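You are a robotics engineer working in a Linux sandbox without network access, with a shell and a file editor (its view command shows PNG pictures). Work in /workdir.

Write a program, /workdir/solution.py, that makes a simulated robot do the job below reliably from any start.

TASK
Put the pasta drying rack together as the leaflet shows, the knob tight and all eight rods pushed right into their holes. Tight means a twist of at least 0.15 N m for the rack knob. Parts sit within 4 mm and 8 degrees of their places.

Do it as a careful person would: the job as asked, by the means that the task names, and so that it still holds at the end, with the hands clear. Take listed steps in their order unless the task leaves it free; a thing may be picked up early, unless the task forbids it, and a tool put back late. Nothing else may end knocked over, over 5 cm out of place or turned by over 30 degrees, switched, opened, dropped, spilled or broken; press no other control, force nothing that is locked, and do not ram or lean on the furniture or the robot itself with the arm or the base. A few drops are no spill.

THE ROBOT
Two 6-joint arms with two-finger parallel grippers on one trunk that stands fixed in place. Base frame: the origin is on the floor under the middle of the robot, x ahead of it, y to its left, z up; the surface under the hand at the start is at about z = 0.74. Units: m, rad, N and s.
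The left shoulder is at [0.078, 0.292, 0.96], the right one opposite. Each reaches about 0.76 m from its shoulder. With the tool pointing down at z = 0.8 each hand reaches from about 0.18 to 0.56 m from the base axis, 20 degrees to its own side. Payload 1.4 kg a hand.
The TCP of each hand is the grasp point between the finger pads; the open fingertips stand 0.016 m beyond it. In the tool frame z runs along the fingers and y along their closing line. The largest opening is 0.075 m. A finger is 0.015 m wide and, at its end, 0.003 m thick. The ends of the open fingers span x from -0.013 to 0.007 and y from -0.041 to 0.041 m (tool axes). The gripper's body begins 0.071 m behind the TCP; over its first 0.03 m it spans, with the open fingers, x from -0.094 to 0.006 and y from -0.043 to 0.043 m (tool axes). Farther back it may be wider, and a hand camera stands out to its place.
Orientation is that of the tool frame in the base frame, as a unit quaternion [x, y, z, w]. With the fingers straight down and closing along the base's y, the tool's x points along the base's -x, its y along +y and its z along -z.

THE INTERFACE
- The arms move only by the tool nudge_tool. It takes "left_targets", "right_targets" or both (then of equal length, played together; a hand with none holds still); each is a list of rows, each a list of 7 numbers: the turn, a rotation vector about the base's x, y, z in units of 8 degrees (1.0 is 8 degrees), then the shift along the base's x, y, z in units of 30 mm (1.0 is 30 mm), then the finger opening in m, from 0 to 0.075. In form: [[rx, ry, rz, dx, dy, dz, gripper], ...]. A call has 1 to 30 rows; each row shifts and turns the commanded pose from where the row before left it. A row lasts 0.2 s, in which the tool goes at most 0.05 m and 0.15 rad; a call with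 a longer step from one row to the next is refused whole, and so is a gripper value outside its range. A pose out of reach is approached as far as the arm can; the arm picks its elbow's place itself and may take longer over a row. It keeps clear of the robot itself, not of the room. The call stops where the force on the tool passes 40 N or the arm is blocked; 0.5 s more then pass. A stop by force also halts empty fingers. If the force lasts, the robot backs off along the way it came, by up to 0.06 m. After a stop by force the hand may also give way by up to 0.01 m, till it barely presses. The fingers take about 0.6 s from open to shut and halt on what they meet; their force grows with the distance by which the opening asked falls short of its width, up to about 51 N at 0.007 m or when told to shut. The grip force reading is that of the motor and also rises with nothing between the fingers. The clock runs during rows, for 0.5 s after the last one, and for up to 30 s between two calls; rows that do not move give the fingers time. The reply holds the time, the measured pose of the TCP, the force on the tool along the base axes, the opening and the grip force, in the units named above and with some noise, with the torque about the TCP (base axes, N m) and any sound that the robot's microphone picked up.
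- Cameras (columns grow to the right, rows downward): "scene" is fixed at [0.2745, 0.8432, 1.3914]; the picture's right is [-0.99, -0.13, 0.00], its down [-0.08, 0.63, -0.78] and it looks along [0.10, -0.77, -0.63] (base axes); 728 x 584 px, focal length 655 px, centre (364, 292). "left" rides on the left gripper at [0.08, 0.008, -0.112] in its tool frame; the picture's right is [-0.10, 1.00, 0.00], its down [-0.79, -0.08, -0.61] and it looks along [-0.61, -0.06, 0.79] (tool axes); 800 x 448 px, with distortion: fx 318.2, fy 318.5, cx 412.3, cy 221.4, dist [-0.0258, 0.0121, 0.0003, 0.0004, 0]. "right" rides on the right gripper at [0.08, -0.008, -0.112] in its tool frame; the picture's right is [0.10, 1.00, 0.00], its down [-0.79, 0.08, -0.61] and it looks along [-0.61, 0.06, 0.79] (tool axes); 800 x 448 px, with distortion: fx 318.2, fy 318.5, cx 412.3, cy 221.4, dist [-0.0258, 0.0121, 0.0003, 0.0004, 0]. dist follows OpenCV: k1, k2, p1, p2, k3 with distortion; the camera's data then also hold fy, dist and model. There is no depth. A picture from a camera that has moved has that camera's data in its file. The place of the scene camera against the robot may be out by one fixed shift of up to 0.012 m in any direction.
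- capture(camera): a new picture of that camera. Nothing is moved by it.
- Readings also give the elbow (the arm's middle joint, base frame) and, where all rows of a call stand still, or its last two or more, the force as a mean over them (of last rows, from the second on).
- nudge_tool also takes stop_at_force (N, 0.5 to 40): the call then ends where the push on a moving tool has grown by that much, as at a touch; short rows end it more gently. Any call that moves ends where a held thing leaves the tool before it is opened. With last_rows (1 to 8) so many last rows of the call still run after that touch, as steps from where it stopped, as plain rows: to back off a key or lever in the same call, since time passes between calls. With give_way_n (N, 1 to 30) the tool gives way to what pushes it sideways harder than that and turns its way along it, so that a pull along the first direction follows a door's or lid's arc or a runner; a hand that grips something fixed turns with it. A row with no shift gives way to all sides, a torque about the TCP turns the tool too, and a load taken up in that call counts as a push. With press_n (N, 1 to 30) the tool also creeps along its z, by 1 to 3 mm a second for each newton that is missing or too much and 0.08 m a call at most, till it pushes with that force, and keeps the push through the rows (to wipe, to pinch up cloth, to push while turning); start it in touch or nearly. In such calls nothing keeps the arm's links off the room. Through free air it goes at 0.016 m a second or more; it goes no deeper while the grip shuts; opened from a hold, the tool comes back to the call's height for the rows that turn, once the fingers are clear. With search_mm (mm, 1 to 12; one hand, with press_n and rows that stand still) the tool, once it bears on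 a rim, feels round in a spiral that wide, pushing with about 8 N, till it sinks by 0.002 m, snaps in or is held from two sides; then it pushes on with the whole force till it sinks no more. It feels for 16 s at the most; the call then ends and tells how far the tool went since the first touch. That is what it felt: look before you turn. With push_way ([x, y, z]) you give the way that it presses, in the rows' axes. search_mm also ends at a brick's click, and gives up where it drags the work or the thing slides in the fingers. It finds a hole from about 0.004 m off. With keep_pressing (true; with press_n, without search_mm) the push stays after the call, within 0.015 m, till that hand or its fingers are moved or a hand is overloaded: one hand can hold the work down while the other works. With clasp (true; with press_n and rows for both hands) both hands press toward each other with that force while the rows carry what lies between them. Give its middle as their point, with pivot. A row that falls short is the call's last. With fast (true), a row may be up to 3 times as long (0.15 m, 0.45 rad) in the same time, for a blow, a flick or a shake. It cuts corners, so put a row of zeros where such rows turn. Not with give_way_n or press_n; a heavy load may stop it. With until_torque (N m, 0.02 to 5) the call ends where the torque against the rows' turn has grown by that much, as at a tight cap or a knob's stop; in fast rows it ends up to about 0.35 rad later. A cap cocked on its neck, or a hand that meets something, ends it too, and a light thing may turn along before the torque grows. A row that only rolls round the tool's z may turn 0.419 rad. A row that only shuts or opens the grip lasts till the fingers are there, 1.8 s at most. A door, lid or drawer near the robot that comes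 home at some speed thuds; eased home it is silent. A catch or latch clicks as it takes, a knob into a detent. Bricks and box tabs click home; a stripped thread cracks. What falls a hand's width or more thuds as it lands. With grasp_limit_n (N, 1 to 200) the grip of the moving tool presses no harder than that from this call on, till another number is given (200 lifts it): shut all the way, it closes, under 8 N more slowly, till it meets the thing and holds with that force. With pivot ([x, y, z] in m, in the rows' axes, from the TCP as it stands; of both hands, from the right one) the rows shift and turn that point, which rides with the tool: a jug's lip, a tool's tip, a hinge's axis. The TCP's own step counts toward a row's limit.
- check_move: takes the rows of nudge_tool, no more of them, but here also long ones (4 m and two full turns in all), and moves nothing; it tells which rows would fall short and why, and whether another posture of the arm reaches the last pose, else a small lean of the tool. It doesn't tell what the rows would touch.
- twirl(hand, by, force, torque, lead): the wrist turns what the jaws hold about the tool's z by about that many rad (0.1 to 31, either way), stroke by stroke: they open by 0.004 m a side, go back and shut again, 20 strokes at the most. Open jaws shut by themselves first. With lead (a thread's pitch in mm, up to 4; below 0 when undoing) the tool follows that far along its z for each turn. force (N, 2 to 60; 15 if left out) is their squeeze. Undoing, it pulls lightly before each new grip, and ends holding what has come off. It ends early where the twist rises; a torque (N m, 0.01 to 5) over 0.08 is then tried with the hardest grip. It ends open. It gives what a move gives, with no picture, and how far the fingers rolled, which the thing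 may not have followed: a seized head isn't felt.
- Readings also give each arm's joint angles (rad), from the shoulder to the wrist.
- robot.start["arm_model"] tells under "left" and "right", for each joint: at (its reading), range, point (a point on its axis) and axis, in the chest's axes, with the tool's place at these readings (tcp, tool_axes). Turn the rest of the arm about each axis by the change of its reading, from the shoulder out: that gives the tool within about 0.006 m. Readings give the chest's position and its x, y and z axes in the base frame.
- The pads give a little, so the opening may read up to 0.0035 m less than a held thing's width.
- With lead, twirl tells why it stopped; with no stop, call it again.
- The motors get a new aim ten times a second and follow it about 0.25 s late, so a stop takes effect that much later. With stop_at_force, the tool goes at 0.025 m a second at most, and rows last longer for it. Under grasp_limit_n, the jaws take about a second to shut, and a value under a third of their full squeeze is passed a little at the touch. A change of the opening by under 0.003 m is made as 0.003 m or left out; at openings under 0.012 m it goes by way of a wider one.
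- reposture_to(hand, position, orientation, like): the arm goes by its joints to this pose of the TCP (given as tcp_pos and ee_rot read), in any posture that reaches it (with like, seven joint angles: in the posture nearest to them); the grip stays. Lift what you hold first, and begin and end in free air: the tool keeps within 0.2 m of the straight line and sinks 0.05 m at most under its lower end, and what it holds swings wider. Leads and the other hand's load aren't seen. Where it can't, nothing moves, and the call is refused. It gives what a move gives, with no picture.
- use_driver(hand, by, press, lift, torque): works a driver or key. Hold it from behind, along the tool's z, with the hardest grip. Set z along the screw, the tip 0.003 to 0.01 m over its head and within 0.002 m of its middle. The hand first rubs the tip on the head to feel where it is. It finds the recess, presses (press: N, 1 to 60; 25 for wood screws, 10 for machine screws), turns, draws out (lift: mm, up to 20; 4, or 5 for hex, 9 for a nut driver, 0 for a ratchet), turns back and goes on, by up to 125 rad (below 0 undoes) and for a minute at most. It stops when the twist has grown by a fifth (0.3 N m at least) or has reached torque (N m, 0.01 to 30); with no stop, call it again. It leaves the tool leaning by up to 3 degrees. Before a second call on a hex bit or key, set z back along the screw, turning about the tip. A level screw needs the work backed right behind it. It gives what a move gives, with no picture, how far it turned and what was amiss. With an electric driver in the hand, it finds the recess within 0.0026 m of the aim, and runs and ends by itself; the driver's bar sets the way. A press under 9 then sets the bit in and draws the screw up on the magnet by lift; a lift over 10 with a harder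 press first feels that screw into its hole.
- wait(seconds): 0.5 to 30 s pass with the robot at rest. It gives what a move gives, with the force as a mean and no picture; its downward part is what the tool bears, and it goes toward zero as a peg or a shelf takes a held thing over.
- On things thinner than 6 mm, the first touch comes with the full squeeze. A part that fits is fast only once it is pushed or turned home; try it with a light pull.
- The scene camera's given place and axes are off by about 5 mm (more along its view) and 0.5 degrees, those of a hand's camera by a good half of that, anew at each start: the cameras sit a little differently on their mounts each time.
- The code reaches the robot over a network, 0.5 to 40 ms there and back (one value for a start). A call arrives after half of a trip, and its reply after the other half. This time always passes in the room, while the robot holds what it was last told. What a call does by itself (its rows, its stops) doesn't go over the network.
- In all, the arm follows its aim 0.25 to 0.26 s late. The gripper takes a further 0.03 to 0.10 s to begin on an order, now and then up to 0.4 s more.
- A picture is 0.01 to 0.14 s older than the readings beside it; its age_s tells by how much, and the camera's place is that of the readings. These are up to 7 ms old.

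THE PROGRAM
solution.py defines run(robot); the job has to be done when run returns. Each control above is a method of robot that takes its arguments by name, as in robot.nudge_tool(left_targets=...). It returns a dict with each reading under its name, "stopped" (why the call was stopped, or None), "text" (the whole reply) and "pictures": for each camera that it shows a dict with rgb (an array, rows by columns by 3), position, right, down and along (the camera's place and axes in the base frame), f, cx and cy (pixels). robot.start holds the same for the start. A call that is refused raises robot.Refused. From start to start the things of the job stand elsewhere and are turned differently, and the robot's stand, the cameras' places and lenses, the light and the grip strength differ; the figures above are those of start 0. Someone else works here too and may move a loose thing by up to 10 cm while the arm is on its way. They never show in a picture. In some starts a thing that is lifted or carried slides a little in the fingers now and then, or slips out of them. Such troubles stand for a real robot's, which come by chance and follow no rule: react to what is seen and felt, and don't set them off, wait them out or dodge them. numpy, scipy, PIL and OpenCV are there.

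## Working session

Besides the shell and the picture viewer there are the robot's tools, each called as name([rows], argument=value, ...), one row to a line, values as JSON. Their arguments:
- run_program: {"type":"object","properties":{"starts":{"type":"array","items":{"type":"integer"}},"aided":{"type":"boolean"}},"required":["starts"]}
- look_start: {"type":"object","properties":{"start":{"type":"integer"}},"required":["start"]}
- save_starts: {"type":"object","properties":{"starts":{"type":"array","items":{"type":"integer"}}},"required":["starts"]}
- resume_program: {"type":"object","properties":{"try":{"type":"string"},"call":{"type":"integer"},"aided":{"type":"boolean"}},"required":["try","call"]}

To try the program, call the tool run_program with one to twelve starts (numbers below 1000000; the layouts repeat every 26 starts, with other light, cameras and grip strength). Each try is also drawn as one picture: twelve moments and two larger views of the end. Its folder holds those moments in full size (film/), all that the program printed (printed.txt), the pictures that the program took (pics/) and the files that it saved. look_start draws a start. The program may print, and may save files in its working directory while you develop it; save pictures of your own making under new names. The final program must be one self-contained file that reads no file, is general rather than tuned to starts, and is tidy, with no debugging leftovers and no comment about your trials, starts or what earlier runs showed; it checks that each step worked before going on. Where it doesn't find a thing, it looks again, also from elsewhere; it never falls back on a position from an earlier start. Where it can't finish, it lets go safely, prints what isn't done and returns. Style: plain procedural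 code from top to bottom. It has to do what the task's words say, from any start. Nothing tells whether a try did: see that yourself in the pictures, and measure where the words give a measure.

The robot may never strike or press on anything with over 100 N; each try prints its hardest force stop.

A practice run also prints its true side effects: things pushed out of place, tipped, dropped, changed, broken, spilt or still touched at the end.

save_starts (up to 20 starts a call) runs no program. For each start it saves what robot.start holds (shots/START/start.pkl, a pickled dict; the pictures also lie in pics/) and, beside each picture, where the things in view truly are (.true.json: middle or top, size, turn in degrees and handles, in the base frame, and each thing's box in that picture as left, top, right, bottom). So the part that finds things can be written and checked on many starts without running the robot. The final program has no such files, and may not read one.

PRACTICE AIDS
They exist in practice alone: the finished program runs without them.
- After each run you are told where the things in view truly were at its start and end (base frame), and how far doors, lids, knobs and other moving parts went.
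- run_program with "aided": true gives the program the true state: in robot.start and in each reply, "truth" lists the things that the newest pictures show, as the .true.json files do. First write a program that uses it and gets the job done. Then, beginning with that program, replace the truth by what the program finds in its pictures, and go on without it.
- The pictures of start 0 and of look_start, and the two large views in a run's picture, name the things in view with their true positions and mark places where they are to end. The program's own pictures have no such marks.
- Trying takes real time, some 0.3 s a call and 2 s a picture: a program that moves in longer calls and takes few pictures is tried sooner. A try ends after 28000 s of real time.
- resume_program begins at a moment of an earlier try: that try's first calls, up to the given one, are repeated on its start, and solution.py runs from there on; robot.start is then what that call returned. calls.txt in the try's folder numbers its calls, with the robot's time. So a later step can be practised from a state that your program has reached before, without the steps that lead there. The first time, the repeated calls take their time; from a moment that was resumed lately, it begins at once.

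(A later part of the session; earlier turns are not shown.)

```bash
cd /workdir; cat src/handling.py
```

```text
# ---------------------------------------------------------------- choosing how to hold a part and where to put it

STACK = [LOWER, UPPER, POST, RED, SPACER, GREEN, KNOB]
WIDTH = {LOWER: 0.04, UPPER: 0.04, POST: 0.026, RED: 0.0586, GREEN: 0.0586, SPACER: 0.028, KNOB: 0.031, **dict.fromkeys(RODS, 0.01)}
SEAT = {UPPER: (LOWER, pose(R=rz(np.pi / 2))), POST: (UPPER, pose([0, 0, 0.014 - POST_SHOULDER])),
        RED: (POST, pose([0, 0, POST_COLLAR + 0.012])), SPACER: (POST, pose([0, 0, POST_COLLAR + 0.041])),
        GREEN: (POST, pose([0, 0, POST_COLLAR + 0.07], rz(np.pi / 4))), KNOB: (POST, pose([0, 0, POST_COLLAR + 0.098]))}
HOVER = {LOWER: 0.035, UPPER: 0.034, POST: 0.046, RED: 0.111, SPACER: 0.087, GREEN: 0.053, KNOB: 0.029}
LIFT = 0.035 * UP
FOOT_RADIUS, HOLE_DEPTH, DIP = 0.122, 0.019, 0.007


@lru_cache(maxsize=None)
def symmetries(name):
    """The turns after which a part looks the same."""
    count = 2 if name in (LOWER, UPPER) else 36 if name in RODS + [KNOB] else 4
    turns = rz(2 * np.pi * np.arange(count) / count)
    return pose(R=np.vstack([turns, turns @ rx(np.pi)]) if name in RODS + [RED, SPACER, GREEN] else turns)


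def nearest_turn(name, T):
    """Of the poses in which a part looks as it does in T, the one nearest to how it lies."""
    poses, R = T @ symmetries(name), where(name)[:3, :3]
    T = poses[(poses[:, :3, :3] * R).sum((1, 2)).argmax()]
    return T @ pose(R=rz(yaw_of(T[:3, :3].T @ R))) if name in RODS + [KNOB] else T


def approach_opening(name):
    return min(OPEN, WIDTH[name] + 0.02)


@lru_cache(maxsize=None)
def grasps(name):
    """The tool's poses in a part's frame at which the part can be held, and their costs.

    A spot gives a point on the part as it lies, how far the TCP stays short of it, the tool's heading and a cost."""
    height, R = lying(name)[0][:2]
    if name in (LOWER, UPPER):
        spots = [(-0.042, 0, 0, 0, 0), (0.042, 0, 0, 0, 0), (-0.065, 0, 0, 0, 1), (-0.085, -0.002, 0.004, 0, 3)]
        leans, best = range(-14, 57, 7), 21
    elif name == POST:
        spots = [(x, 0, 0, heading, abs(x) * 12) for x in (-0.06, -0.03, -0.012, 0.005, 0.022) for heading in (0, np.pi)]
        leans, best = range(-30, 51, 5), -10
    elif name in RODS:
        spots = [(-0.023, 0, 0.008, 0, 0), (-0.023, 0, 0.011, 0, 0.4), (-0.023, 0.002, 0.013, 0, 1.5)]
        leans, best = range(0, 56, 5), 20
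    else:
        x, z = {SPACER: (-0.006, 0.006), KNOB: (0, 0.005)}.get(name, (-0.018, 0.003))
        spots = [(0, 0.003 * (name == KNOB), 0, 0, 0), (0.6 * x, 0.6 * z, 0.006, 0, 0.6), (x, z, 0.011, 0, 2)]
        leans, best = [*range(-50, -8, 14), *range(-8, 61, 4), *range(70, 150, 10)], 44
    found, balls = [], hand_balls(approach_opening(name))
    for (x, z, short, heading, cost), lean in product(spots, np.radians(leans)):
        G = backed(pose([x, 0, z], tool_axes(heading, lean)), short)
        tip = G[2, 3] - 0.016 * np.cos(lean) - 0.006 * abs(np.sin(lean))
        G = pose(R=R.T) @ shifted(G, max(0.0035 - height - tip, 0) * UP)
        if (box_distance(apply(G, balls[:, :3]), part_boxes(name, np.eye(4))) - balls[:, 3]).min() > 0.002:
            found.append((G, cost + min(((np.degrees(lean) - best) / (14 if name in RODS else 30)) ** 2, 5)))
    return tuple(np.array(column) for column in zip(*found))


def crowding(hand, Q, opening):
    """For each line of joint angles, the cost of passing close by the post and what it bears, which a touch could upset."""
    boxes = [box for name in WORLD["rack"][2:] + list(WORLD["holes"].values()) for box in part_boxes(name, where(name))]
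    centres, radii = arm_balls(hand, Q.reshape(-1, 6), opening)
    return 150 * np.maximum(0.03 - (box_distance(centres, boxes) - radii).reshape(len(Q), -1).min(1), 0)


def hold_costs(hand, opening, T, way, boxes, lenient=False):
    """The cost of holding something at each of the tool's poses: the hand comes or goes along its fingers, and moves with it along a way."""
    costs = np.full(T.shape[:-2], np.inf)
    usable = (T[..., 2, 2] < 0.4) & (solve_arm(hand, T)[1] > -0.25)
    if usable.any():
        T = T[usable]
        Q, room = joints_for(hand, np.stack([T, backed(T, 0.025), backed(T, 0.055), shifted(T, way / 2), shifted(T, way)], 1))
        room, gap = room.min(1), np.full(len(T), -1.0)
        inside = room > (0.018 if lenient else 0.035)
        if inside.any():
            gap[inside] = gaps(hand, Q[inside], opening, boxes).min(1)
        strain = 0.006 / np.maximum(room, 0.03) ** 2 + 0.3 * (Q[:, 0, 4] - np.pi / 2) ** 2 + 1.5 * T[:, 2, 1] ** 2
        on_table = inside & (T[:, 2, 3] < TABLE + 0.05) & (POST in WORLD["rack"])
        if on_table.any():
            strain[on_table] += crowding(hand, Q[on_table], opening)
        costs[usable] = np.where(gap > (-0.002 if lenient else 0.001), strain + 400 * np.maximum(0.003 - gap, 0), np.inf)
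    return costs


def grasp_costs(hand, name, poses, way, boxes, among=slice(None)):
    """For each grasp, the least cost of holding a part at one of the poses, and that pose."""
    costs = hold_costs(hand, approach_opening(name), poses[:, None] @ grasps(name)[0][among], way, boxes)
    return costs.min(0), poses[costs.argmin(0)]


def pick_costs(hand, name, boxes):
    """For each grasp, the cost of taking a part from where it lies, and its pose for that. Setbacks make the choice vary."""
    costs, poses = grasp_costs(hand, name, where(name) @ symmetries(name), way_out(name), boxes)
    return costs + grasps(name)[1] + WORLD["chance"].uniform(0, 0.7 * WORLD["failures"], len(costs)), poses


def can_take(name, boxes):
    return any(np.isfinite(pick_costs(hand, name, boxes)[0]).any() for hand in SIDE)


def loose():
    """The parts that lie about."""
    return [name for name in known() if not THINGS[name]["parent"] and name not in WORLD["rack"]]


def loose_boxes(skip):
    """The boxes of the parts that lie about, other than rods."""
    return [box for name in loose() if name not in RODS + [skip] for box in part_boxes(name, where(name))]


def seat(name):
    """The pose in which a part belongs: on the part under it or, before that one is in place, over the site."""
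    if name == LOWER:
        return WORLD["site"]
    under, T = SEAT[name]
    return (where(under) if under in WORLD["rack"] else seat(under)) @ T


def hole_pose(hole, depth):
    """The pose of a rod whose tip is so deep in a hole; a hole is a hub and the number of its side."""
    hub, side = hole
    return where(hub) @ pose(R=rz(side * np.pi / 2)) @ pose([HUB_HALF - depth + ROD_HALF, 0, 0], ry(-np.pi / 2))


def way_out(name):
    """The straight move that takes a part clear of what it lies on or sits in."""
    T = where(name)
    if name in SEAT and WORLD["rack"]:
        off = T[:3, 3] - seat(name)[:3, 3]
        if np.hypot(off[0], off[1]) < 0.015 and abs(T[2, 2]) > 0.9:
            return max(HOVER[name] - off[2], 0.005) * UP
    if name in RODS and RED in WORLD["rack"] and T[2, 3] > TABLE + 0.12:
        off = (T[:3, 3] - where(RED)[:3, 3]) * [1, 1, 0]
        return np.clip(0.12 - np.linalg.norm(off), 0.005, 0.04) * unit(off)
    return LIFT


def spot_job(name, T):
    """A job names a part's goals, the way back from them, what stands about, and the hands that may do it."""
    return {"goals": T @ symmetries(name), "way": LIFT, "boxes": obstacles([name]), "hands": list(SIDE)}


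def rod_job(name, hand, skip=()):
    """The job of taking a rod to the hand's next hole; the hand keeps to its side of the rack."""
    T = hole_pose(WORLD["pair"][hand], HOLE_DEPTH)
    middle = pose(where(RED)[:3, 3] + 0.2 * UP, T[:3, :3]), np.array([0.25, 0.12, 0.022])
    return {"goals": T @ symmetries(name)[:36], "way": -0.044 * T[:3, 2], "boxes": obstacles([name, *skip]) + [middle], "hands": [hand]}


def job_of(name, skip=()):
    """The job of taking a part to where it belongs, among the things as they will stand by then."""
    if name in RODS:
        hands = [hand for hand, rod in WORLD["chosen"].items() if rod == name]
        return rod_job(name, hands[0], skip) if hands else dict(spot_job(name, where(name)), hands=[])
    before = [part for part in STACK[:STACK.index(name)] if part not in WORLD["rack"]]
    boxes = obstacles([name, *before, *skip]) + [box for part in before for box in part_boxes(part, seat(part))]
    return {"goals": seat(name) @ symmetries(name), "way": HOVER[name] * UP, "boxes": boxes, "hands": list(SIDE)}


def goal_costs(hand, name, job):
    return grasp_costs(hand, name, job["goals"], job["way"], job["boxes"])[0]


def tool_for(name, T):
    """The tool's pose at which the part that it holds lies at T."""
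    return T @ inv(THINGS[name]["T"])


def held_cost(name, job):
    """The cost of taking a part to a goal as it is held, and that goal. Where the fingertips would touch down first, it is let go a little early."""
    for early in (0, 0.008) if job["way"][2] > 0.01 else (0,):
        tools = shifted(tool_for(name, job["goals"]), early * UP)
        costs = hold_costs(carrier(name), approach_opening(name), tools, job["way"], job["boxes"], True) + 600 * early
        if np.isfinite(costs).any():
            break
    goal = job["goals"][costs.argmin()]
    return costs.min() if carrier(name) in job["hands"] and clearance(name, goal, loose_boxes(name)) > 0 else np.inf, goal


def plan_transfer(name, job):
    """The best way to take a part from where it lies to a goal: the cost, the hand, the grasp and the part's pose for it."""
    plans = []
    for hand in job["hands"]:
        costs, poses = pick_costs(hand, name, job["boxes"])
        costs = costs + goal_costs(hand, name, job)
        plans.append((costs.min(), hand, grasps(name)[0][costs.argmin()], poses[costs.argmin()]))
    return min(plans, key=lambda plan: plan[0])


def foot_boxes(count=2):
    """The foot at its site, as a cross or, with more bars, as the circle in which it turns."""
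    return [box for k in range(count) for box in part_boxes(LOWER, WORLD["site"] @ pose(R=rz(k * np.pi / count)))]


def clearance(name, poses, boxes):
    """How far a part at each of the poses would be from the boxes."""
    balls = SHAPES[name]["balls"]
    return (box_distance(balls[:, :3] @ poses[..., :3, :3].swapaxes(-1, -2) + poses[..., None, :3, 3], boxes) - balls[:, 3]).min(-1)


def free_places(name, keep_off):
    """Poses in which a part could be put down clear of everything and of the rack's site, each with a cost, the best first."""
    edge, low, high = WORLD["table"]
    ways = lying(name)[name in RODS:] if name in RODS or abs(where(name)[2, 2]) < 0.8 else lying(name)[:1]
    chance, places = WORLD["chance"], []
    for number, (height, R, length, _, period) in enumerate(ways):
        spots = chance.uniform([max(edge + 0.03, 0.24), low, TABLE + height], [0.68, high, TABLE + height], (5000, 3))
        yaws = chance.uniform(0, period, len(spots))
        poses = pose(spots, rz(yaws) @ R)
        gap = clearance(name, poses, obstacles([name]) + foot_boxes(12 if name in RODS else 2) + keep_off)
        reach = length * np.abs(rz(yaws)[:, :2, 0])
        beyond = np.maximum(edge + reach[:, 0] - spots[:, 0], np.maximum(low - spots[:, 1], spots[:, 1] - high) + reach[:, 1])
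        costs = 2 * np.linalg.norm(spots - where(name)[:3, 3], axis=1) + 40 * np.maximum(0.04 - gap, 0) + 30 * np.maximum(beyond + 0.02, 0)
        places += [(costs[i] + 0.5 * number, poses[i]) for i in np.flatnonzero((gap > 0.014) & (beyond < 0.025))]
    return sorted(places, key=lambda place: place[0])


def plan_detour(name, job, keep_off=()):
    """The cost and the pose of a place on the table to which a part can be taken, and from which it can best be taken on to a goal."""
    def leg(T, ends, boxes):
        least = np.inf
        for hand, costs in ends.items():
            among = [i for i in np.argsort(costs)[:16] if np.isfinite(costs[i])]
            if among:
                least = min(least, (grasp_costs(hand, name, T @ symmetries(name), LIFT, boxes, among)[0] + costs[among]).min())
        return least

    boxes = obstacles([name])
    firsts = {hand: pick_costs(hand, name, boxes)[0] for hand in SIDE if not carrier(name)}
    lasts = {hand: np.minimum(goal_costs(hand, name, job), 15) + grasps(name)[1] for hand in job["hands"]}
    floor = min([costs.min() for costs in firsts.values()], default=0.0)
    best, places = (np.inf, None), free_places(name, list(keep_off))
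    for cost, T in places[:60] + places[60::max(1, len(places) // 300)]:
        if cost + floor < best[0] - 0.7:
            cost += min(leg(T, lasts, job["boxes"]), 20)
            if cost + floor < best[0]:
                cost += leg(T, firsts, boxes) if firsts else held_cost(name, spot_job(name, T))[0]
                best = min(best, (cost, T), key=lambda option: option[0])
    return best


def dipping_poses(point, turns):
    """The tool's poses in which the shut fingertips' lowest spot is at a point, for those turns that let the fingers rise steeply from there."""
    balls = hand_balls(0.0)
    centres = balls[:, :3] @ turns.swapaxes(1, 2)
    bottoms = centres[..., 2] - balls[:, 3]
    tips = centres[np.arange(len(turns)), bottoms.argmin(1)] - balls[0, 3] * UP
    return pose(point - tips, turns)[bottoms[:, balls[:, 2] < -0.01].min(1) > bottoms.min(1) + DIP]


def drawing_holds(name, ahead, back):
    """The holds by which a far part can be drawn back along a direction: a pinch, a fingertip behind it or a fingertip in its hole.

    Each gives the tool's poses, the opening, how far the tool sinks on the way, and a cost. The spacer tips over when drawn by its hole."""
    T, light, holds = where(name), name in (SPACER, KNOB), []
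    top = np.append(T[:2, 3], 2 * T[2, 3] - TABLE)
    heading, lean, roll = np.radians(list(product((0, 20, -20, 40, -40), range(30, 71, 4), (0, 30, -30, 50, -50, 68, -68)))).T
    turns = tool_axes(ahead + heading, lean, roll)
    holed = name in (RED, GREEN, SPACER) and abs(T[2, 2]) > 0.9
    if holed:
        holds.append((dipping_poses(top - DIP * UP, turns), 0.0, 0.016 * light, 16 * light))
    for x in (-0.06, 0.06) if name in (LOWER, UPPER) else (0,) if light or not holed else ():
        line = apply(T, [x, 0, 0]) - np.arange(0.01, 0.045, 0.002)[:, None] * back
        for point in line[box_distance(line, part_boxes(name, T)) > 0.007][:1]:
            holds.append((dipping_poses(np.append(point[:2], top[2] - DIP), turns), 0.0, 0.0, 8 * light))
    heading, lean = np.radians(list(product(range(-24, 25, 8), range(40, 71, 3)))).T
    turns = tool_axes(ahead + heading, lean)
    square = np.abs(turns[:, :, 1] @ T[:3, :3]).max(1) > 0.98
    for short in (0.008, 0.012, 0.016, 0.023) if light else ():
        poses = backed(pose(top - 0.012 * UP, turns), short)
        holds.append((poses[square & (name == SPACER) | (short < 0.02)], 0.06, 0.0, 250 * (short - 0.008)))
    return holds


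def plan_drawing(name):
    """How a part that lies too far off to be taken can be drawn in: the cost, the hand, the tool's pose in the part's frame, its opening and the way."""
    T, boxes, plans = where(name), obstacles([name]), [(np.inf,)]
    for hand, angle in product(SIDE, np.radians((0, 25, -25, 50, -50))):
        ahead = bearing(hand, T[:3, 3])
        back = -rz(ahead + angle)[:, 0]
        for (tools, opening, sink, extra), length in product(drawing_holds(name, ahead, back), (0.1, 0.07, 0.04)):
            way = length * back - sink * UP
            room = clearance(name, np.array([shifted(T, f * length * back) for f in (0.5, 1)]), boxes).min()
            costs = hold_costs(hand, opening, tools, way, boxes) + 2 * tools[:, 2, 2] + WORLD["chance"].uniform(0, 0.7 * WORLD["failures"], len(tools))
            if room > 0 and length > 4 * sink and np.isfinite(costs).any():
                cost = costs.min() + extra + 200 * max(0.012 - room, 0) + 25 * (0.1 - length * np.cos(angle))
                plans.append((cost, hand, inv(T) @ tools[costs.argmin()], opening, way))
    return min(plans, key=lambda plan: plan[0])


def on_its_side(name):
    return name in (LOWER, UPPER) and where(name)[2, 1] > 0.9


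def plan_righting(name):
    """How a bar that lies on its side can be rolled past its tipping point: the cost, the hand, the grasp and the bar's poses on the way."""
    T, boxes, edge, plans = where(name), obstacles([name]), pose([0, -0.02, -0.014]), [(np.inf,)]
    holds = np.array([pose(R=rx(-np.pi / 2)) @ pose([x, 0, 0.012], tool_axes(heading, np.radians(lean)))
                      for x, heading, lean in product((-0.045, 0.045), (0, np.pi), range(0, 50, 8))])
    for spin, along, across in product((0, 0.5, -0.5, 1, -1), (0, 0.04, -0.04), (0, 0.03, -0.03, 0.06, -0.06)):
        shift, extra = T[:3, :3] @ [along, 0, across], abs(spin) + 10 * np.hypot(along, across)
        places = [shifted(swung(T, T[:3, 3], f * spin), f * shift + 0.004 * min(4 * f, 1) * UP) for f in [*np.linspace(0, 1, 9), 1]]
        rolls = np.array(places) @ edge @ pose(R=rx(-np.append(np.linspace(0, 0.87, 9), np.pi / 2))) @ inv(edge)
        room = clearance(name, rolls, boxes)
        if room.min() > min(room[0] - 0.001, 0.008) and room[-1] > 0.008 and rolls[-1, 0, 3] > WORLD["table"][0] + 0.03:
            for hand in SIDE if extra + 1 < min(plan[0] for plan in plans) else ():
                costs = hold_costs(hand, 0.05, T @ holds, 0 * UP, boxes) + hold_costs(hand, 0.038, rolls[2::2, None] @ holds, 0 * UP, boxes).max(0)
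                plans.append((costs.min() + extra, hand, holds[costs.argmin()], rolls[1:-1]))
    return min(plans, key=lambda plan: plan[0])


def in_the_way(name):
    """The nearest loose part without which a part could be taken, or drawn in, and brought to its goal."""
    for other in sorted(set(loose()) - {name}, key=lambda other: clearance(other, where(other), part_boxes(name, where(name))))[:5]:
        job, thing = job_of(name, [other]), THINGS.pop(other)
        free = (any(np.isfinite(goal_costs(hand, name, job)).any() for hand in SIDE)
                and (can_take(name, obstacles([name])) or np.isfinite(plan_drawing(name)[0])))
        THINGS[other] = thing
        if free and can_take(other, obstacles([other])):
            return other
    raise Setback("no hand can get at the %s" % name)


# ---------------------------------------------------------------- taking, carrying and putting down

def confirm(hand, name):
    """Measures a part from close by; the knob on the post is as well placed by the hub under it."""
    on_post = name == KNOB and name in WORLD["rack"]
    loosen(name, [0.002, 0.002, 0, 0, 0, 0.02])
    scores = look(hand, [name] + [GREEN] * on_post)
    gone = scores[0] < ABSENT and (name in RODS or on_post and not WORLD["tight"])
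    if gone or max(scores) < AGREES:
        if gone or name in loose():
            forget(name)
        raise Setback("the %s is not where it was" % name)


def reach_for(hand, name, G, opening):
    """Brings the tool along its fingers to the pose G in a part's frame, after a look at the part."""
    ARMS[hand]["opening"] = opening
    travel(hand, backed(where(name) @ G, 0.055))
    confirm(hand, name)
    T = where(name) @ G
    centres, radii = arm_balls(hand, reached(hand, [T]), opening)
    if (box_distance(centres, loose_boxes(name)) - radii).min() < -0.004:
        raise Setback("another part lies in the way to the %s" % name)
    go_straight(hand, backed(T, 0.02))
    go_straight(hand, T, 0.25)
    settle({hand: (T, np.zeros(3), allowing(0.0015, 0.0015, 0.02))})


def take_hold(hand, name, G):
    reach_for(hand, name, G, approach_opening(name))
    grip(hand, 0.0)
    if abs(ARMS[hand]["width"] - WIDTH[name] + 0.001) > 0.004:
        raise Setback("the fingers have missed the %s" % name)


def take_over(hand, name):
    """From now on a part moves with the hand, whose fingers have squared it."""
    hand_over(name, hand)
    loosen(name, [0.001, 0.002, 0.001, 0.02, 0.02, 0.03], tool_pose(hand))


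def pick(name, job):
    """Takes a part in the way that suits a job best, and lifts it clear."""
    _, hand, G, T = plan_transfer(name, job)
    stand_back(OTHER[hand])
    relabel(name, T)
    way = way_out(name)
    take_hold(hand, name, G)
    take_over(hand, name)
    go_straight(hand, shifted(tool_pose(hand), way), 0.4, way[2] == LIFT[2])
    check_hold(name)


def slipped_out(name):
    return ARMS[carrier(name)]["width"] < 0.5 * WIDTH[name]


def check_hold(name, others=(), pics=()):
    """Measures how a part lies in the fingers, along with other things; returns how well those agree with the pictures.

    A picture from the other hand comes first: it shows the part from the side, which tells its lean better."""
    hand = carrier(name)
    if slipped_out(name):
        forget(name)
        raise Setback("the %s has slipped out of the fingers" % name)
    loosen(name, [0.001, 0.0002, 0.001, 0.003, 0.01, 0.003], tool_pose(hand))
    agreed, best = [], 0.0
    for pic in pics or [picture(hand)]:
        before, scores = THINGS[name]["T"], compare(pic, [name, *others])
        if scores[0] < 0.75 and best < 0.8 if pic["camera"] == hand else 0 < scores[0] < AGREES:
            witnesses = [other for other in pics if other is not pic and view_of(other, [name])]
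            if search_in_hand(pic, name, scores[0], before if name in RODS else THINGS[name]["T"], witnesses):
                scores = compare(pic, [name, *others])
        agreed, best = agreed + scores[1:], max(best, scores[0])
    return agreed


def search_in_hand(pic, name, score, held, witnesses):
    """Looks for a part that may have slid or turned from the pose in which it was held; tells whether a clearly better pose was found.

    Pictures from other places have to bear that pose out."""
    def support(T):
        return sum(try_place(other, name, T, [0.0015, 0.001, 0.0015, 0.004, 0.015, 0.004], tool)[0] for other in witnesses)

    tool, options = tool_pose(carrier(name)), []
    angles = (0, 0.15, -0.15, 0.3, -0.3) + (0.47, -0.47, 0.65, -0.65) * int(score < ABSENT)
    for x, z, angle in [(0, 0, a) for a in angles] + [(0.006, 0, 0), (-0.006, 0, 0), (0, 0.006, 0)]:
        guess = tool @ pose([x, 0, z], ry(angle)) @ held
        agreed, T = try_place(pic, name, guess, [0.004, 0.0004, 0.004, 0.004, 0.07, 0.004], tool)
        options.append((agreed - 0.4 * np.linalg.norm(step_between(where(name), T)[3:]), agreed, T))
    best, agreed, T = max(options, key=lambda option: option[0])
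    found = best > score + 0.12 and agreed > AGREES or name in RODS and agreed > max(score + 0.07, 0.73)
    found = found and support(where(name)) - support(T) < 0.5 * (agreed - score)
    if found:
        THINGS[name]["T"] = inv(tool) @ T
        loosen(name, [0.002, 0.0002, 0.002, 0.003, 0.03, 0.003], tool)
    return found


def carry(name, job, others=()):
    """Takes a held part to the start of the way to its goal and checks the hold; returns the goal."""
    goal = held_cost(name, job)[1]
    travel(carrier(name), tool_for(name, shifted(goal, job["way"])))
    check_hold(name, others)
    if np.isinf(held_cost(name, dict(job, goals=goal[None]))[0]):
        raise Setback("the %s has slid in the fingers, or its place is no longer free" % name)
    return goal


def let_go(name, parent=None):
    hand = carrier(name)
    grip(hand, approach_opening(name))
    hand_over(name, parent)
    back_off([hand], 0.055)


def set_down(name, T):
    """Puts a held part down on the table."""
    hand = carrier(name)
    stand_back(OTHER[hand])
    goal = carry(name, spot_job(name, T))
    go_straight(hand, tool_for(name, shifted(goal, 0.008 * UP)), 0.4)
    go_straight(hand, tool_for(name, shifted(goal, -0.001 * UP)), 0.2, False)
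    if where(name)[2, 3] > goal[2, 3] + 0.015:
        go_straight(hand, shifted(tool_pose(hand), LIFT), 0.4, False)
        stand_back(hand)
        raise Setback("the %s has met something on its way down" % name)
    let_go(name)
    put(name, goal, [0.005, 0.005, 0.0005 if name in RODS else 1e-4, 0.001, 0.001, 0.03])
    confirm(hand, name)


def move_aside(name, keep_off=()):
    """Puts a part where it is out of the way and well placed for its turn."""
    T = plan_detour(name, job_of(name), keep_off)[1]
    if T is None:
        raise Setback("there is no place to put the %s down" % name)
    move_to(name, T)


def move_to(name, T):
    if not carrier(name):
        pick(name, spot_job(name, T))
    if np.isfinite(held_cost(name, spot_job(name, T))[0]):
        set_down(name, T)


def draw_in(name, hand, G, opening, way):
    """Draws a part along the table with the fingertips, which pinch it if they come open."""
    stand_back(OTHER[hand])
    push = {hand: np.array([0, 0, 0 if opening or name in (SPACER, KNOB) else -2.0, 0, 0, 0])}
    reach_for(hand, name, G if opening else pose((DIP + 0.004) * where(name)[2, :3]) @ G, opening)
    start = where(name)
    if opening:
        grip(hand, 0.0)
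    else:
        follow({hand: straight_rows(hand, start @ G, 0.1)}, False, push)
    forget(name)
    follow({hand: straight_rows(hand, shifted(start @ G, way), 0.2)}, False, push)
    if opening:
        grip(hand, opening)
    else:
        go_straight(hand, shifted(start @ G, way * [1, 1, 0] + 0.025 * UP), 0.2, False)
    back_off([hand], 0.07)
    search_missing(picture(hand), True)
    if name in THINGS and np.linalg.norm((where(name) - start)[:3, 3]) < 0.012:
        raise Setback("the %s has not come along" % name)


def right_bar(name, hand, G, rolls):
    """Rolls a bar that lies on its side until it falls on its lower face."""
    stand_back(OTHER[hand])
    reach_for(hand, name, G, 0.05)
    grip(hand, 0.0)
    forget(name)
    follow({hand: rows_through(hand, rolls @ G, 0.4)}, False)
    grip(hand, 0.038)
    back_off([hand], 0.07)
    search_missing(picture(hand), True)


def make_way(name):
    """Rights or draws in a part that cannot be taken as it lies, or moves another one that hinders it."""
    cost, *righting = plan_righting(name) if on_its_side(name) else (np.inf,)
    if np.isfinite(cost):
        return right_bar(name, *righting)
    cost, *drawing = (np.inf,) if can_take(name, obstacles([name])) or name in RODS + [POST] else plan_drawing(name)
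    if np.isfinite(cost):
        draw_in(name, *drawing)
    else:
        move_aside(in_the_way(name), part_boxes(name, where(name), 0.06) + part_boxes(name, job_of(name)["goals"][0], 0.05))


def fetch(name):
    """Does one step towards having a part in a hand that can take it to its goal."""
    job = job_of(name)
    if carrier(name):
        return move_aside(name)
    direct = plan_transfer(name, job)[0]
    cost, T = plan_detour(name, job) if direct > 5 else (np.inf, None)
    if min(direct, cost) > 40 or not any(np.isfinite(goal_costs(hand, name, job)).any() for hand in job["hands"]):
        make_way(name)
    elif cost + 2 < direct:
        move_to(name, T)
    else:
        pick(name, job)


def ready(name):
    """Whether a part is in a hand, in a known pose from which the hand can take it to its goal."""
    return bool(carrier(name)) and "askew" not in THINGS[name] and np.isfinite(held_cost(name, job_of(name))[0])
```

```bash
cd /workdir; cat src/belief.py
```

```text
# ---------------------------------------------------------------- what is known: one Kalman filter for arms, cameras and parts

STIFFNESS = np.array([80.0, 80.0, 80.0, 10.0, 10.0, 10.0])
# An arm's error figures: each joint's offset, flex, play, backlash and slack; then its trim, its stand and its camera's mount.
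OFFSET, SLACK, TRIM, STAND, MOUNT = slice(0, 6), slice(24, 30), slice(30, 33), slice(33, 39), slice(39, 45)
SLACK_SIZE = np.array([0.8, 0.5, 0.5, 1.1, 1.1, 1.1]) * 1e-3
ARM_ERRORS = 1e-3 * np.concatenate([np.zeros(6), [0, 0.8, 0.5, 7, 7, 0], [0, 0, 0, 1, 2, 0], [-2.5, -0.4, -0.1, -0.1, -0.6, -0.5], np.zeros(21)])
ARM_DOUBT = 1e-3 * np.concatenate([[15, 15, 15, 55, 50, 50], [0.5, 0.7, 1, 5, 6, 3], [0, 0, 0, 1.5, 1.5, 1], [1.2, 0.4, 0.3, 0.5, 0.5, 0.5],
                                   1e3 * SLACK_SIZE, [5, 5, 5], [2.5, 2.5, 2.5, 12, 12, 5], [2.5, 2.5, 4.5, 6, 6, 6]])
LINK_CENTRES = np.array([[0, 1, 0, 0, 0, 0], [0, 0.5, 0.5, 0, 0, 0], [0, 0, 0.5, 0.5, 0, 0], [0, 0, 0, 0.3, 0.7, 0], [0, 0, 0, 0, 1, 0], [0, 0, 0, 0, 1, 0]])
LINK_WEIGHTS = np.triu(np.tile(9.81 * np.array([0, 1.24, 0.85, 0.46, 0.35, 0.55]), (6, 1)))
NAMES = ["scene"] + list(SHAPES)
SLOT = {hand: slice(45 * i, 45 * i + 45) for i, hand in enumerate(SIDE)}
SLOT.update({name: slice(90 + 6 * i, 96 + 6 * i) for i, name in enumerate(NAMES)})
SIZE = 90 + 6 * len(NAMES)

ARMS = {}
THINGS = {}
WORLD = {}


def moved(T, twist):
    return T @ pose(twist[:3], turn(twist[3:]))


def skew(v):
    return np.array([[0, -v[2], v[1]], [v[2], 0, -v[0]], [-v[1], v[0], 0]])


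def adjoint(T):
    A = np.zeros((6, 6))
    A[:3, :3] = A[3:, 3:] = T[:3, :3]
    A[:3, 3:] = skew(T[:3, 3]) @ T[:3, :3]
    return A


def arm_doubt(hand):
    """The covariance of an arm's error figures; its trim about cancels what the others do to the fingertips over the table."""
    T = pose([0.38, 0.2 * SIDE[hand], 0.85], tool_axes(-0.3 * SIDE[hand], 0))
    A = np.eye(45)
    A[TRIM, OFFSET] = -jacobian(hand, solve_arm(hand, T)[0])[:3]
    A[TRIM, STAND][:, 3:] = skew(T[:3, 3] - arm_base(hand))
    return A @ np.diag(ARM_DOUBT ** 2) @ A.T


def error_terms(hand, q):
    """The matrix that turns an arm's error figures into the difference between true and read joint angles.

    The trim is a fixed shift of the TCP that the joints make up, which takes much of them where the elbow is nearly straight."""
    points, axes, T = chain(hand, q)
    centres = LINK_CENTRES @ points + np.array([0, 0, 0, 0, 0.03, 0.09])[:, None] * T[..., None, :3, 2]
    torque = cross(LINK_WEIGHTS @ centres - LINK_WEIGHTS.sum(1)[:, None] * points, axes)[..., 2] + ARMS[hand]["load"]
    J = np.concatenate([cross(axes, T[..., None, :3, 3] - points), axes], -1)
    one = np.ones_like(torque)
    terms = [np.eye(6) * d[..., None] for d in (one, torque - [0, 9, 4.2, 0, 0, 0], np.tanh(torque / 0.06), one * ARMS[hand]["way"], one)]
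    return np.concatenate(terms + [np.linalg.solve(J @ J.swapaxes(-1, -2) + 1e-4 * np.eye(6), J[..., :3])], -1)


def true_joints(hand, q=None):
    q = ARMS[hand]["q"] if q is None else q
    return q + error_terms(hand, q) @ ARMS[hand]["errors"][:33]


def readings_for(hand, true):
    """The joint readings that go with true joint angles."""
    q = true = np.asarray(true)
    for _ in range(25):
        miss = true - true_joints(hand, q)
        q = np.maximum(q + miss, [-9, -9, STRAIGHT + 0.25, -9, -9, -9])
        if np.abs(miss).max() < 2e-4:
            break
    return q


def stand_pose(hand):
    return moved(pose(arm_base(hand)), ARMS[hand]["errors"][STAND]) @ pose(-arm_base(hand))


def tool_state(hand):
    """The true pose of the tool, and its twist in the base frame for each figure of the filter."""
    q, stand = ARMS[hand]["q"], stand_pose(hand)
    terms = error_terms(hand, q)
    points, axes, T = chain(hand, q + terms @ ARMS[hand]["errors"][:33])
    J = np.zeros((6, SIZE))
    J[:, SLOT[hand]][:, :33] = adjoint(stand) @ np.vstack([cross(points, axes).T, axes.T]) @ terms
    J[:, SLOT[hand]][:, STAND] = adjoint(pose(arm_base(hand)))
    return stand @ T, J


def tool_pose(hand):
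    return stand_pose(hand) @ forward(hand, true_joints(hand))


def joints_for(hand, T):
    """The true joint angles for poses of the tool, and the room left to the limits of these and of their readings."""
    true, room = solve_arm(hand, inv(stand_pose(hand)) @ T)
    inward = np.maximum(0.0, rz(-SIDE[hand] * true[..., 0])[..., 0] @ -ARMS[hand]["errors"][TRIM]) / 0.129
    read_bend = np.maximum(0.3, 1.24 * np.sqrt(inward))
    spare = true[..., 2] - STRAIGHT - read_bend - inward / read_bend
    room = np.array(np.minimum(np.where(room < 0, room, limit_room(true)), 0.04 + np.minimum(spare, 0.25 * spare)))
    close = (room > 0) & (limit_room(true) < 0.35)
    room[close] = np.minimum(room[close], limit_room(2 * true[close] - true_joints(hand, true[close])))
    return true, room


def state(name):
    """The pose of a hand or a thing, and its twist in the base frame for each figure of the filter."""
    if name in SIDE:
        return tool_state(name)
    thing = THINGS[name]
    T, J = state(thing["parent"]) if thing["parent"] else (np.eye(4), np.zeros((6, SIZE)))
    T = T @ thing["T"]
    J[:, SLOT[name]] += adjoint(T)
    return T, J


def where(name):
    if name in SIDE:
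        return tool_pose(name)
    parent = THINGS[name]["parent"]
    return where(parent) @ THINGS[name]["T"] if parent else THINGS[name]["T"].copy()


def mount_pose(hand):
    return moved(ARMS[hand]["mount"], ARMS[hand]["errors"][MOUNT])


def camera_state(pic):
    if pic["camera"] == "scene":
        return state("scene")
    hand = pic["camera"]
    T, J = tool_state(hand)
    T = T @ mount_pose(hand)
    J[:, SLOT[hand]][:, MOUNT] += adjoint(T)
    return T, J


def known():
    return [name for name in SHAPES if name in THINGS]


def missing():
    return [name for name in SHAPES if name not in THINGS]


def carrier(name):
    """The hand that carries a thing, or None."""
    while name and name not in SIDE:
        name = THINGS[name]["parent"]
    return name


def loosen(name, doubt, frame=None):
    """Adds doubt about a thing's pose: three shifts and three turns in a frame, or about its middle along the base's axes."""
    T = where(name)
    A = adjoint(inv(T) @ (pose(T[:3, 3]) if frame is None else frame))
    WORLD["P"][SLOT[name], SLOT[name]] += A @ np.diag(np.square(doubt)) @ A.T


def put(name, T, doubt, parent=None):
    """Starts afresh on a thing, at the pose T in its parent's frame."""
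    THINGS[name] = {"T": T.copy(), "parent": parent}
    WORLD["P"][SLOT[name], :] = WORLD["P"][:, SLOT[name]] = 0
    loosen(name, doubt)


def hand_over(name, parent):
    """From now on the thing moves with another parent; what is known about it is kept."""
    T, J = state(name)
    base, K = state(parent) if parent else (np.eye(4), 0)
    A, P = adjoint(inv(T)) @ (J - K), WORLD["P"]
    rows = A @ P
    P[SLOT[name], :], P[:, SLOT[name]] = rows, rows.T
    P[SLOT[name], SLOT[name]] = rows @ A.T
    THINGS[name] = {"T": inv(base) @ T, "parent": parent}


def relabel(name, T):
    """Gives a part the pose T, in which it looks the same as before."""
    S = inv(where(name)) @ T
    A, P = adjoint(inv(S)), WORLD["P"]
    THINGS[name]["T"] = THINGS[name]["T"] @ S
    P[SLOT[name], :] = A @ P[SLOT[name], :]
    P[:, SLOT[name]] = P[:, SLOT[name]] @ A.T


def forget(name):
    """A part is no longer where it was, and neither is anything that sat on it."""
    for child in [child for child in known() if THINGS[child]["parent"] == name]:
        forget(child)
    del THINGS[name]
    WORLD["rack"] = [part for part in WORLD["rack"] if part != name]
    WORLD["holes"] = {hole: rod for hole, rod in WORLD["holes"].items() if rod != name}
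    WORLD["home"] = WORLD["home"] & set(WORLD["holes"])
    WORLD["tight"] = WORLD["tight"] and name != KNOB


def snapshot():
    return {hand: ARMS[hand]["errors"] for hand in SIDE}, {name: thing["T"] for name, thing in THINGS.items()}


def restore(saved, change=np.zeros(SIZE)):
    for hand, errors in saved[0].items():
        ARMS[hand]["errors"] = errors + change[SLOT[hand]]
    for name, T in saved[1].items():
        THINGS[name]["T"] = moved(T, change[SLOT[name]])


def note_joints(hand, q):
    """Takes in new joint readings; the part of the arm's error that follows no rule fades as the joints move."""
    arm, P = ARMS[hand], WORLD["P"]
    step = q - arm["q"]
    arm["way"] = np.clip(arm["way"] + step / 0.003, -1, 1)
    arm["q"] = q
    keep = np.exp(-np.abs(step).sum() / 1.2)
    index = np.arange(SIZE)[SLOT[hand]][SLACK]
    arm["errors"] = arm["errors"].copy()
    arm["errors"][SLACK] *= keep
    P[index, :] *= keep
    P[:, index] *= keep
    P[index, index] += (1 - keep ** 2) * SLACK_SIZE ** 2


def develop(pic, camera):
    """Adds the smoothed picture and its colour maps; colours are judged against the table's, as this camera sees it."""
    pic = dict(pic, camera=camera)
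    tint = tints(pic["rgb"])
    C = camera_state(pic)[0]
    grid = np.array([(x, y, TABLE) for x in np.arange(0.38, 0.64, 0.01) for y in np.arange(-0.5, 0.5, 0.01)])
    P = apply(inv(C), grid)
    uv = project(pic, P)
    seen = in_frame(pic, P, uv)
    solids, balls = screens(pic, C, [])
    seen[seen] = ~(behind_solids(P[seen], solids, 0.004) | behind_balls(P[seen], balls))
    if seen.sum() > 150:
        values = lookup(tint, uv[seen][None])[0]
        values = values[values[:, 0] < np.percentile(values[:, 0], 30) + 0.05]
        WORLD["table tint"].setdefault(camera, []).append(np.median(values, 0))
    table_tints = WORLD["table tint"].get(camera, [np.array([-0.2, 0.0, 4.5])])
    pic["smooth"] = cv2.GaussianBlur(pic["rgb"].astype(np.float32), (0, 0), 0.6)
    pic["maps"] = colour_maps(tint - np.median(table_tints, 0))
    return pic


def screens(pic, C, names):
    """The convex bodies and balls, in the camera's frame, that can hide things: the robot and the named parts."""
    solids, balls = [TRUNK_SOLID[None] @ C], []
    for hand in SIDE:
        solids.append(gripper_solids(round(ARMS[hand]["width"], 3)) @ inv(tool_pose(hand)) @ C)
        if hand != pic["camera"]:
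            centres, radii = arm_balls(hand, [true_joints(hand)], 0.0)
            radii = radii + (pic["camera"] == "scene") * np.where(radii > 0.04, 0.035, 0.012)
            balls.append(np.column_stack([apply(inv(C), centres[0]), radii])[FINGER_BALLS:])
    solids += [SHAPES[name]["solids"] @ inv(where(name)) @ C for name in names]
    return np.vstack(solids), np.vstack(balls)


def view_of(pic, names):
    """The visible edge samples of the named things, as they are believed to lie."""
    C = camera_state(pic)[0]
    solids, balls = screens(pic, C, [])
    poses = {name: inv(C) @ where(name) for name in THINGS if name in SHAPES}
    bodies = {name: SHAPES[name]["solids"] @ inv(T) for name, T in poses.items()}
    found = {}
    for name in names:
        sight = unit(poses[name][:3, 3])
        near = [bodies[n] for n, T in poses.items() if n != name and np.linalg.norm(np.cross(T[:3, 3], sight)) < 0.28]
        S = edge_samples(pic, SHAPES[name], poses[name], np.vstack([solids] + near), balls)
        if S["weight"].sum() > 5:
            found[name] = S
    return found


def relative_state(pic, names):
    """The things' poses in the camera's frame, and their own twists for each figure of the filter."""
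    C, K = camera_state(pic)
    states = [state(name) for name in names]
    return [inv(C) @ T for T, _ in states], np.vstack([adjoint(inv(T)) @ (J - K) for T, J in states])


def picture_doubt(pic, name, T):
    """What one picture cannot tell of a thing's pose T in the camera's frame, however many edges it shows."""
    sight = T[:3, 3] @ T[:3, :3] * (0.03 if carrier(name) == pic["camera"] else 0.012 if name == KNOB else 0.004)
    return block_diag(np.eye(3) * (7e-4 * max(T[2, 3], 0.15)) ** 2 + np.outer(sight, sight), np.eye(3) * 0.002 ** 2)


def fit_picture(pic, names):
    """Bends the belief until the named things' edges lie on the picture's.

    Returns how well each thing agrees (0 to 1) and the covariance that would follow."""
    saved, P = snapshot(), WORLD["P"]
    change, shrink = np.zeros(SIZE), 1.0
    names = list(view_of(pic, names))
    if not names:
        return {}, P
    count = len(names)
    poses, A = relative_state(pic, names)
    floor = block_diag(*[picture_doubt(pic, name, T) for name, T in zip(names, poses)])
    first = A @ P @ A.T
    own = np.zeros(6 * count)
    for _ in range(9):
        views = view_of(pic, names)
        poses, A = relative_state(pic, names)
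        prior = A @ P @ A.T + floor
        start = A @ change + own
        twist = own.copy()
        widest = 0.0
        for i, name in enumerate(names):
            if name in views:
                S, k = views[name], slice(6 * i, 6 * i + 6)
                J = edge_rows(pic, S, poses[i])[1]
                S["spread"] = np.clip(shrink * np.minimum(1.5 * np.sqrt(np.abs(((J @ first[k, k]) * J).sum(1))) + 1, 24), 0.8, None)
                widest = max(widest, S["spread"].max())
                find_edges(pic, SHAPES[name]["colour"], S, int(2 * S["spread"].max() + 2))
        for _ in range(3):
            H, pull = np.zeros((6 * count, 6 * count)), np.zeros(6 * count)
            for i, name in enumerate(names):
                if name in views:
                    S, k = views[name], slice(6 * i, 6 * i + 6)
                    now, S["J"] = edge_rows(pic, S, moved(poses[i], twist[k]))
                    gap, S["trust"] = match_edges(S, now, S["spread"])
                    w = S["trust"] * S["weight"] / S["spread"] ** 2 * np.where(S["rim"], 1, np.minimum(1, 2 / S["spread"]))
                    H[k, k], pull[k] = S["J"].T @ (S["J"] * w[:, None]), S["J"].T @ (w * gap)
            gain = np.linalg.inv(np.eye(6 * count) + H @ prior)
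            force = gain @ (pull + H @ (start + twist - own))
            twist = prior @ force - start + own
        change, own = P @ A.T @ force, floor @ force
        restore(saved, change)
        if widest < 0.81:
            break
        shrink *= 0.6
    AP = A @ P
    after = P - AP.T @ gain @ H @ AP
    return {name: agreement(S) for name, S in views.items()}, (after + after.T) / 2


def agreement(S):
    """The share of a thing's edges that were found, with an eye on the direction in which the fewest were."""
    found = np.minimum(1, S["trust"] / np.where(S["rim"], 0.45, 0.3))
    weight = S["weight"] * np.where(S["rim"], 1, 0.5)
    n = S["normal"]
    spare = 1.5 * np.eye(2)
    least = eigh(n.T @ (n * (weight * found)[:, None]) + 0.7 * spare, n.T @ (n * weight[:, None]) + spare, eigvals_only=True)[0]
    return float(np.sqrt(max(least, 0) * (weight @ found) / weight.sum()))


def measure(pic, names, need=0.62):
    """Updates the belief from the things that the picture agrees with, and returns each one's agreement.

    One that does not agree at first is tried again by itself, once the others have set the camera right."""
    saved, scores = snapshot(), {}
    while names:
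        now, P = fit_picture(pic, names)
        scores.update(now)
        names = [name for name in now if now[name] >= need]
        if len(names) == len(now):
            WORLD["P"] = P
            break
        restore(saved)
    for name in [name for name in scores if names and name not in names]:
        saved = snapshot()
        now, P = fit_picture(pic, [name])
        scores[name] = now.get(name, 0.0)
        if scores[name] >= need:
            WORLD["P"] = P
        else:
            restore(saved)
    return scores


def take_in(A, miss, doubt):
    """Updates the belief from a plain measurement: A times the filter's figures lies off by miss."""
    P = WORLD["P"]
    gain = np.linalg.solve(A @ P @ A.T + np.diag(np.square(doubt)), A @ P).T
    restore(snapshot(), gain @ miss)
    P = P - gain @ A @ P
    WORLD["P"] = (P + P.T) / 2


def measure_arc(pic, name, centre, axis, inside, outside):
    """Updates the belief from the upper half of a circle, as wide as a rod, that parts two of the picture's maps on a thing."""
    (T,), A = relative_state(pic, [name])
    side, angles = unit(np.cross(axis, UP)), np.linspace(-1.75, 1.75, 21)[:, None]
    spokes = np.cos(angles) * np.cross(side, axis) + np.sin(angles) * side
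    inner, outer = (project(pic, apply(T @ inv(where(name)), centre + radius * spokes)) for radius in (0.0041, 0.0059))
    shifts = np.mgrid[-7:7.1:0.25, -7:7.1:0.25].reshape(2, -1).T
    merit = (lookup(inside, inner + shifts[:, None]) * lookup(outside, outer + shifts[:, None])).mean(1)
    if merit.max() > 0.17:
        weights = np.maximum(merit - 0.75 * merit.max(), 0)
        spread, ways = eigh(np.cov(shifts.T, aweights=weights, bias=True))
        X = np.tile(apply(inv(where(name)), centre + 0.003 * spokes[10]), (2, 1))
        J = edge_rows(pic, {"X": X, "uv": project(pic, apply(T, X)), "normal": ways.T}, T)[1]
        take_in(J @ A, np.average(shifts, 0, weights) @ ways, np.sqrt(spread + (0.15 / merit.max()) ** 2))


def aim_camera(pic, names):
    """Turns a hand camera's believed pose until the named parts lie on patches of their colours."""
    C, J = camera_state(pic)
    A = adjoint(inv(C)) @ J
    spread, centre = A @ WORLD["P"] @ A.T, np.zeros(6)
    solids, balls = screens(pic, C, [])
    points = {}
    for name in names:
        P = apply(inv(C) @ where(name), SHAPES[name]["balls"][:, :3])
        P = P[in_frame(pic, P, project(pic, P), -30) & ~behind_solids(P, solids, 0.004) & ~behind_balls(P, balls)]
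        if len(P):
            points[name] = P
    if len(points) < 2:
        return
    inverse, chance = np.linalg.inv(spread), np.random.default_rng(0)
    for blur, count in ((5, 4000), (3, 1500), (2, 1000), (1.5, 1000)):
        twists = chance.multivariate_normal(centre, spread, count)
        turns = Rotation.from_rotvec(twists[:, 3:]).as_matrix()
        soft = {colour: cv2.GaussianBlur(pic["maps"][colour], (0, 0), blur) for colour in {SHAPES[n]["colour"] for n in points}}
        merit = -0.03 * ((twists @ inverse) * twists).sum(1)
        for name, P in points.items():
            P = (P - twists[:, None, :3]) @ turns
            uv = project(pic, P)
            merit += np.where(in_frame(pic, P, uv, 0), lookup(soft[SHAPES[name]["colour"]], uv), 0.3).mean(1)
        best = twists[np.argsort(-merit)[:30]]
        centre, spread = best[:8].mean(0), np.cov(best.T) + 0.05 * spread
    take_in(A[3:], centre[3:] + np.cross(unit(np.vstack(list(points.values())).mean(0)), centre[:3]) / 0.5, [0.012, 0.012, 0.03])


# ---------------------------------------------------------------- the robot's body

TRUNK_BOXES = [(pose([0.05, 0, 0.83]), np.array([0.125, 0.44, 0.032])), (pose([-0.03, 0, 1.3]), np.array([0.04, 0.04, 0.5])),
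               (pose([0.06, 0.3, 0.92]), np.array([0.05, 0.055, 0.08])), (pose([0.06, -0.3, 0.92]), np.array([0.05, 0.055, 0.08]))]
TRUNK_SOLID = solid([(x, y, z) for x in (-0.075, 0.18) for y in (-0.445, 0.445) for z in (0.79, 0.862)])
FINGER = np.array([(-0.002, 0.002, 0.013, 0.003), (0.003, 0.002, 0.012, 0.003), (0.002, 0.003, 0.003, 0.004), (-0.01, 0.003, 0.002, 0.004),
                   (0.001, 0.005, -0.012, 0.006), (-0.018, 0.005, -0.012, 0.006), (-0.002, 0.009, -0.032, 0.01), (-0.028, 0.009, -0.032, 0.01),
                   (-0.007, 0.015, -0.057, 0.015), (-0.033, 0.015, -0.057, 0.015), (-0.058, 0.015, -0.06, 0.015), (-0.083, 0.015, -0.059, 0.012)])
FINGER_BALLS, NO_BALLS = 2 * len(FINGER), np.zeros((0, 4))
PALM = np.array([(x, y, -0.085, 0.019) for x in (-0.011, -0.044, -0.077) for y in (-0.027, 0, 0.027)]
                + [(-0.044, 0, -0.125, 0.036), (-0.044, 0, -0.166, 0.038), (0.0, 0, -0.125, 0.011), (0.02, 0, -0.122, 0.011),
                   (0.04, 0, -0.12, 0.011), (0.06, 0, -0.118, 0.011), (0.082, 0, -0.115, 0.023)])


def hand_balls(width):
    return np.vstack([FINGER * [1, s, 1, 1] + [0, s * width / 2, 0, 0] for s in (-1, 1)] + [PALM])


def arm_balls(hand, Q, width, extra=NO_BALLS):
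    """Balls that cover the arm, and extra ones in the tool frame, for each row of joint angles: centres and radii."""
    local = np.vstack([hand_balls(width), extra])
    points, axes, T = chain(hand, Q)
    bulge, (shoulder, elbow, wrist, knuckle) = SIDE[hand] * axes[:, 4], points[:, 1:5].swapaxes(0, 1)
    links = [knuckle + 0.055 * bulge, (wrist + knuckle) / 2 + 0.04 * bulge, wrist]
    links += [elbow + (wrist - elbow) * f for f in (0.8, 0.6, 0.4, 0.2, 0)] + [shoulder + (elbow - shoulder) * f for f in (0.8, 0.6, 0.4)]
    centres = np.concatenate([local[:, :3] @ T[:, :3, :3].swapaxes(1, 2) + T[:, None, :3, 3], np.stack(links, 1)], 1)
    radii = np.concatenate([local[:, 3], [0.038, 0.036, 0.042, 0.04, 0.042, 0.045, 0.055, 0.055, 0.048, 0.04, 0.038]])
    return apply(stand_pose(hand), centres), radii
```

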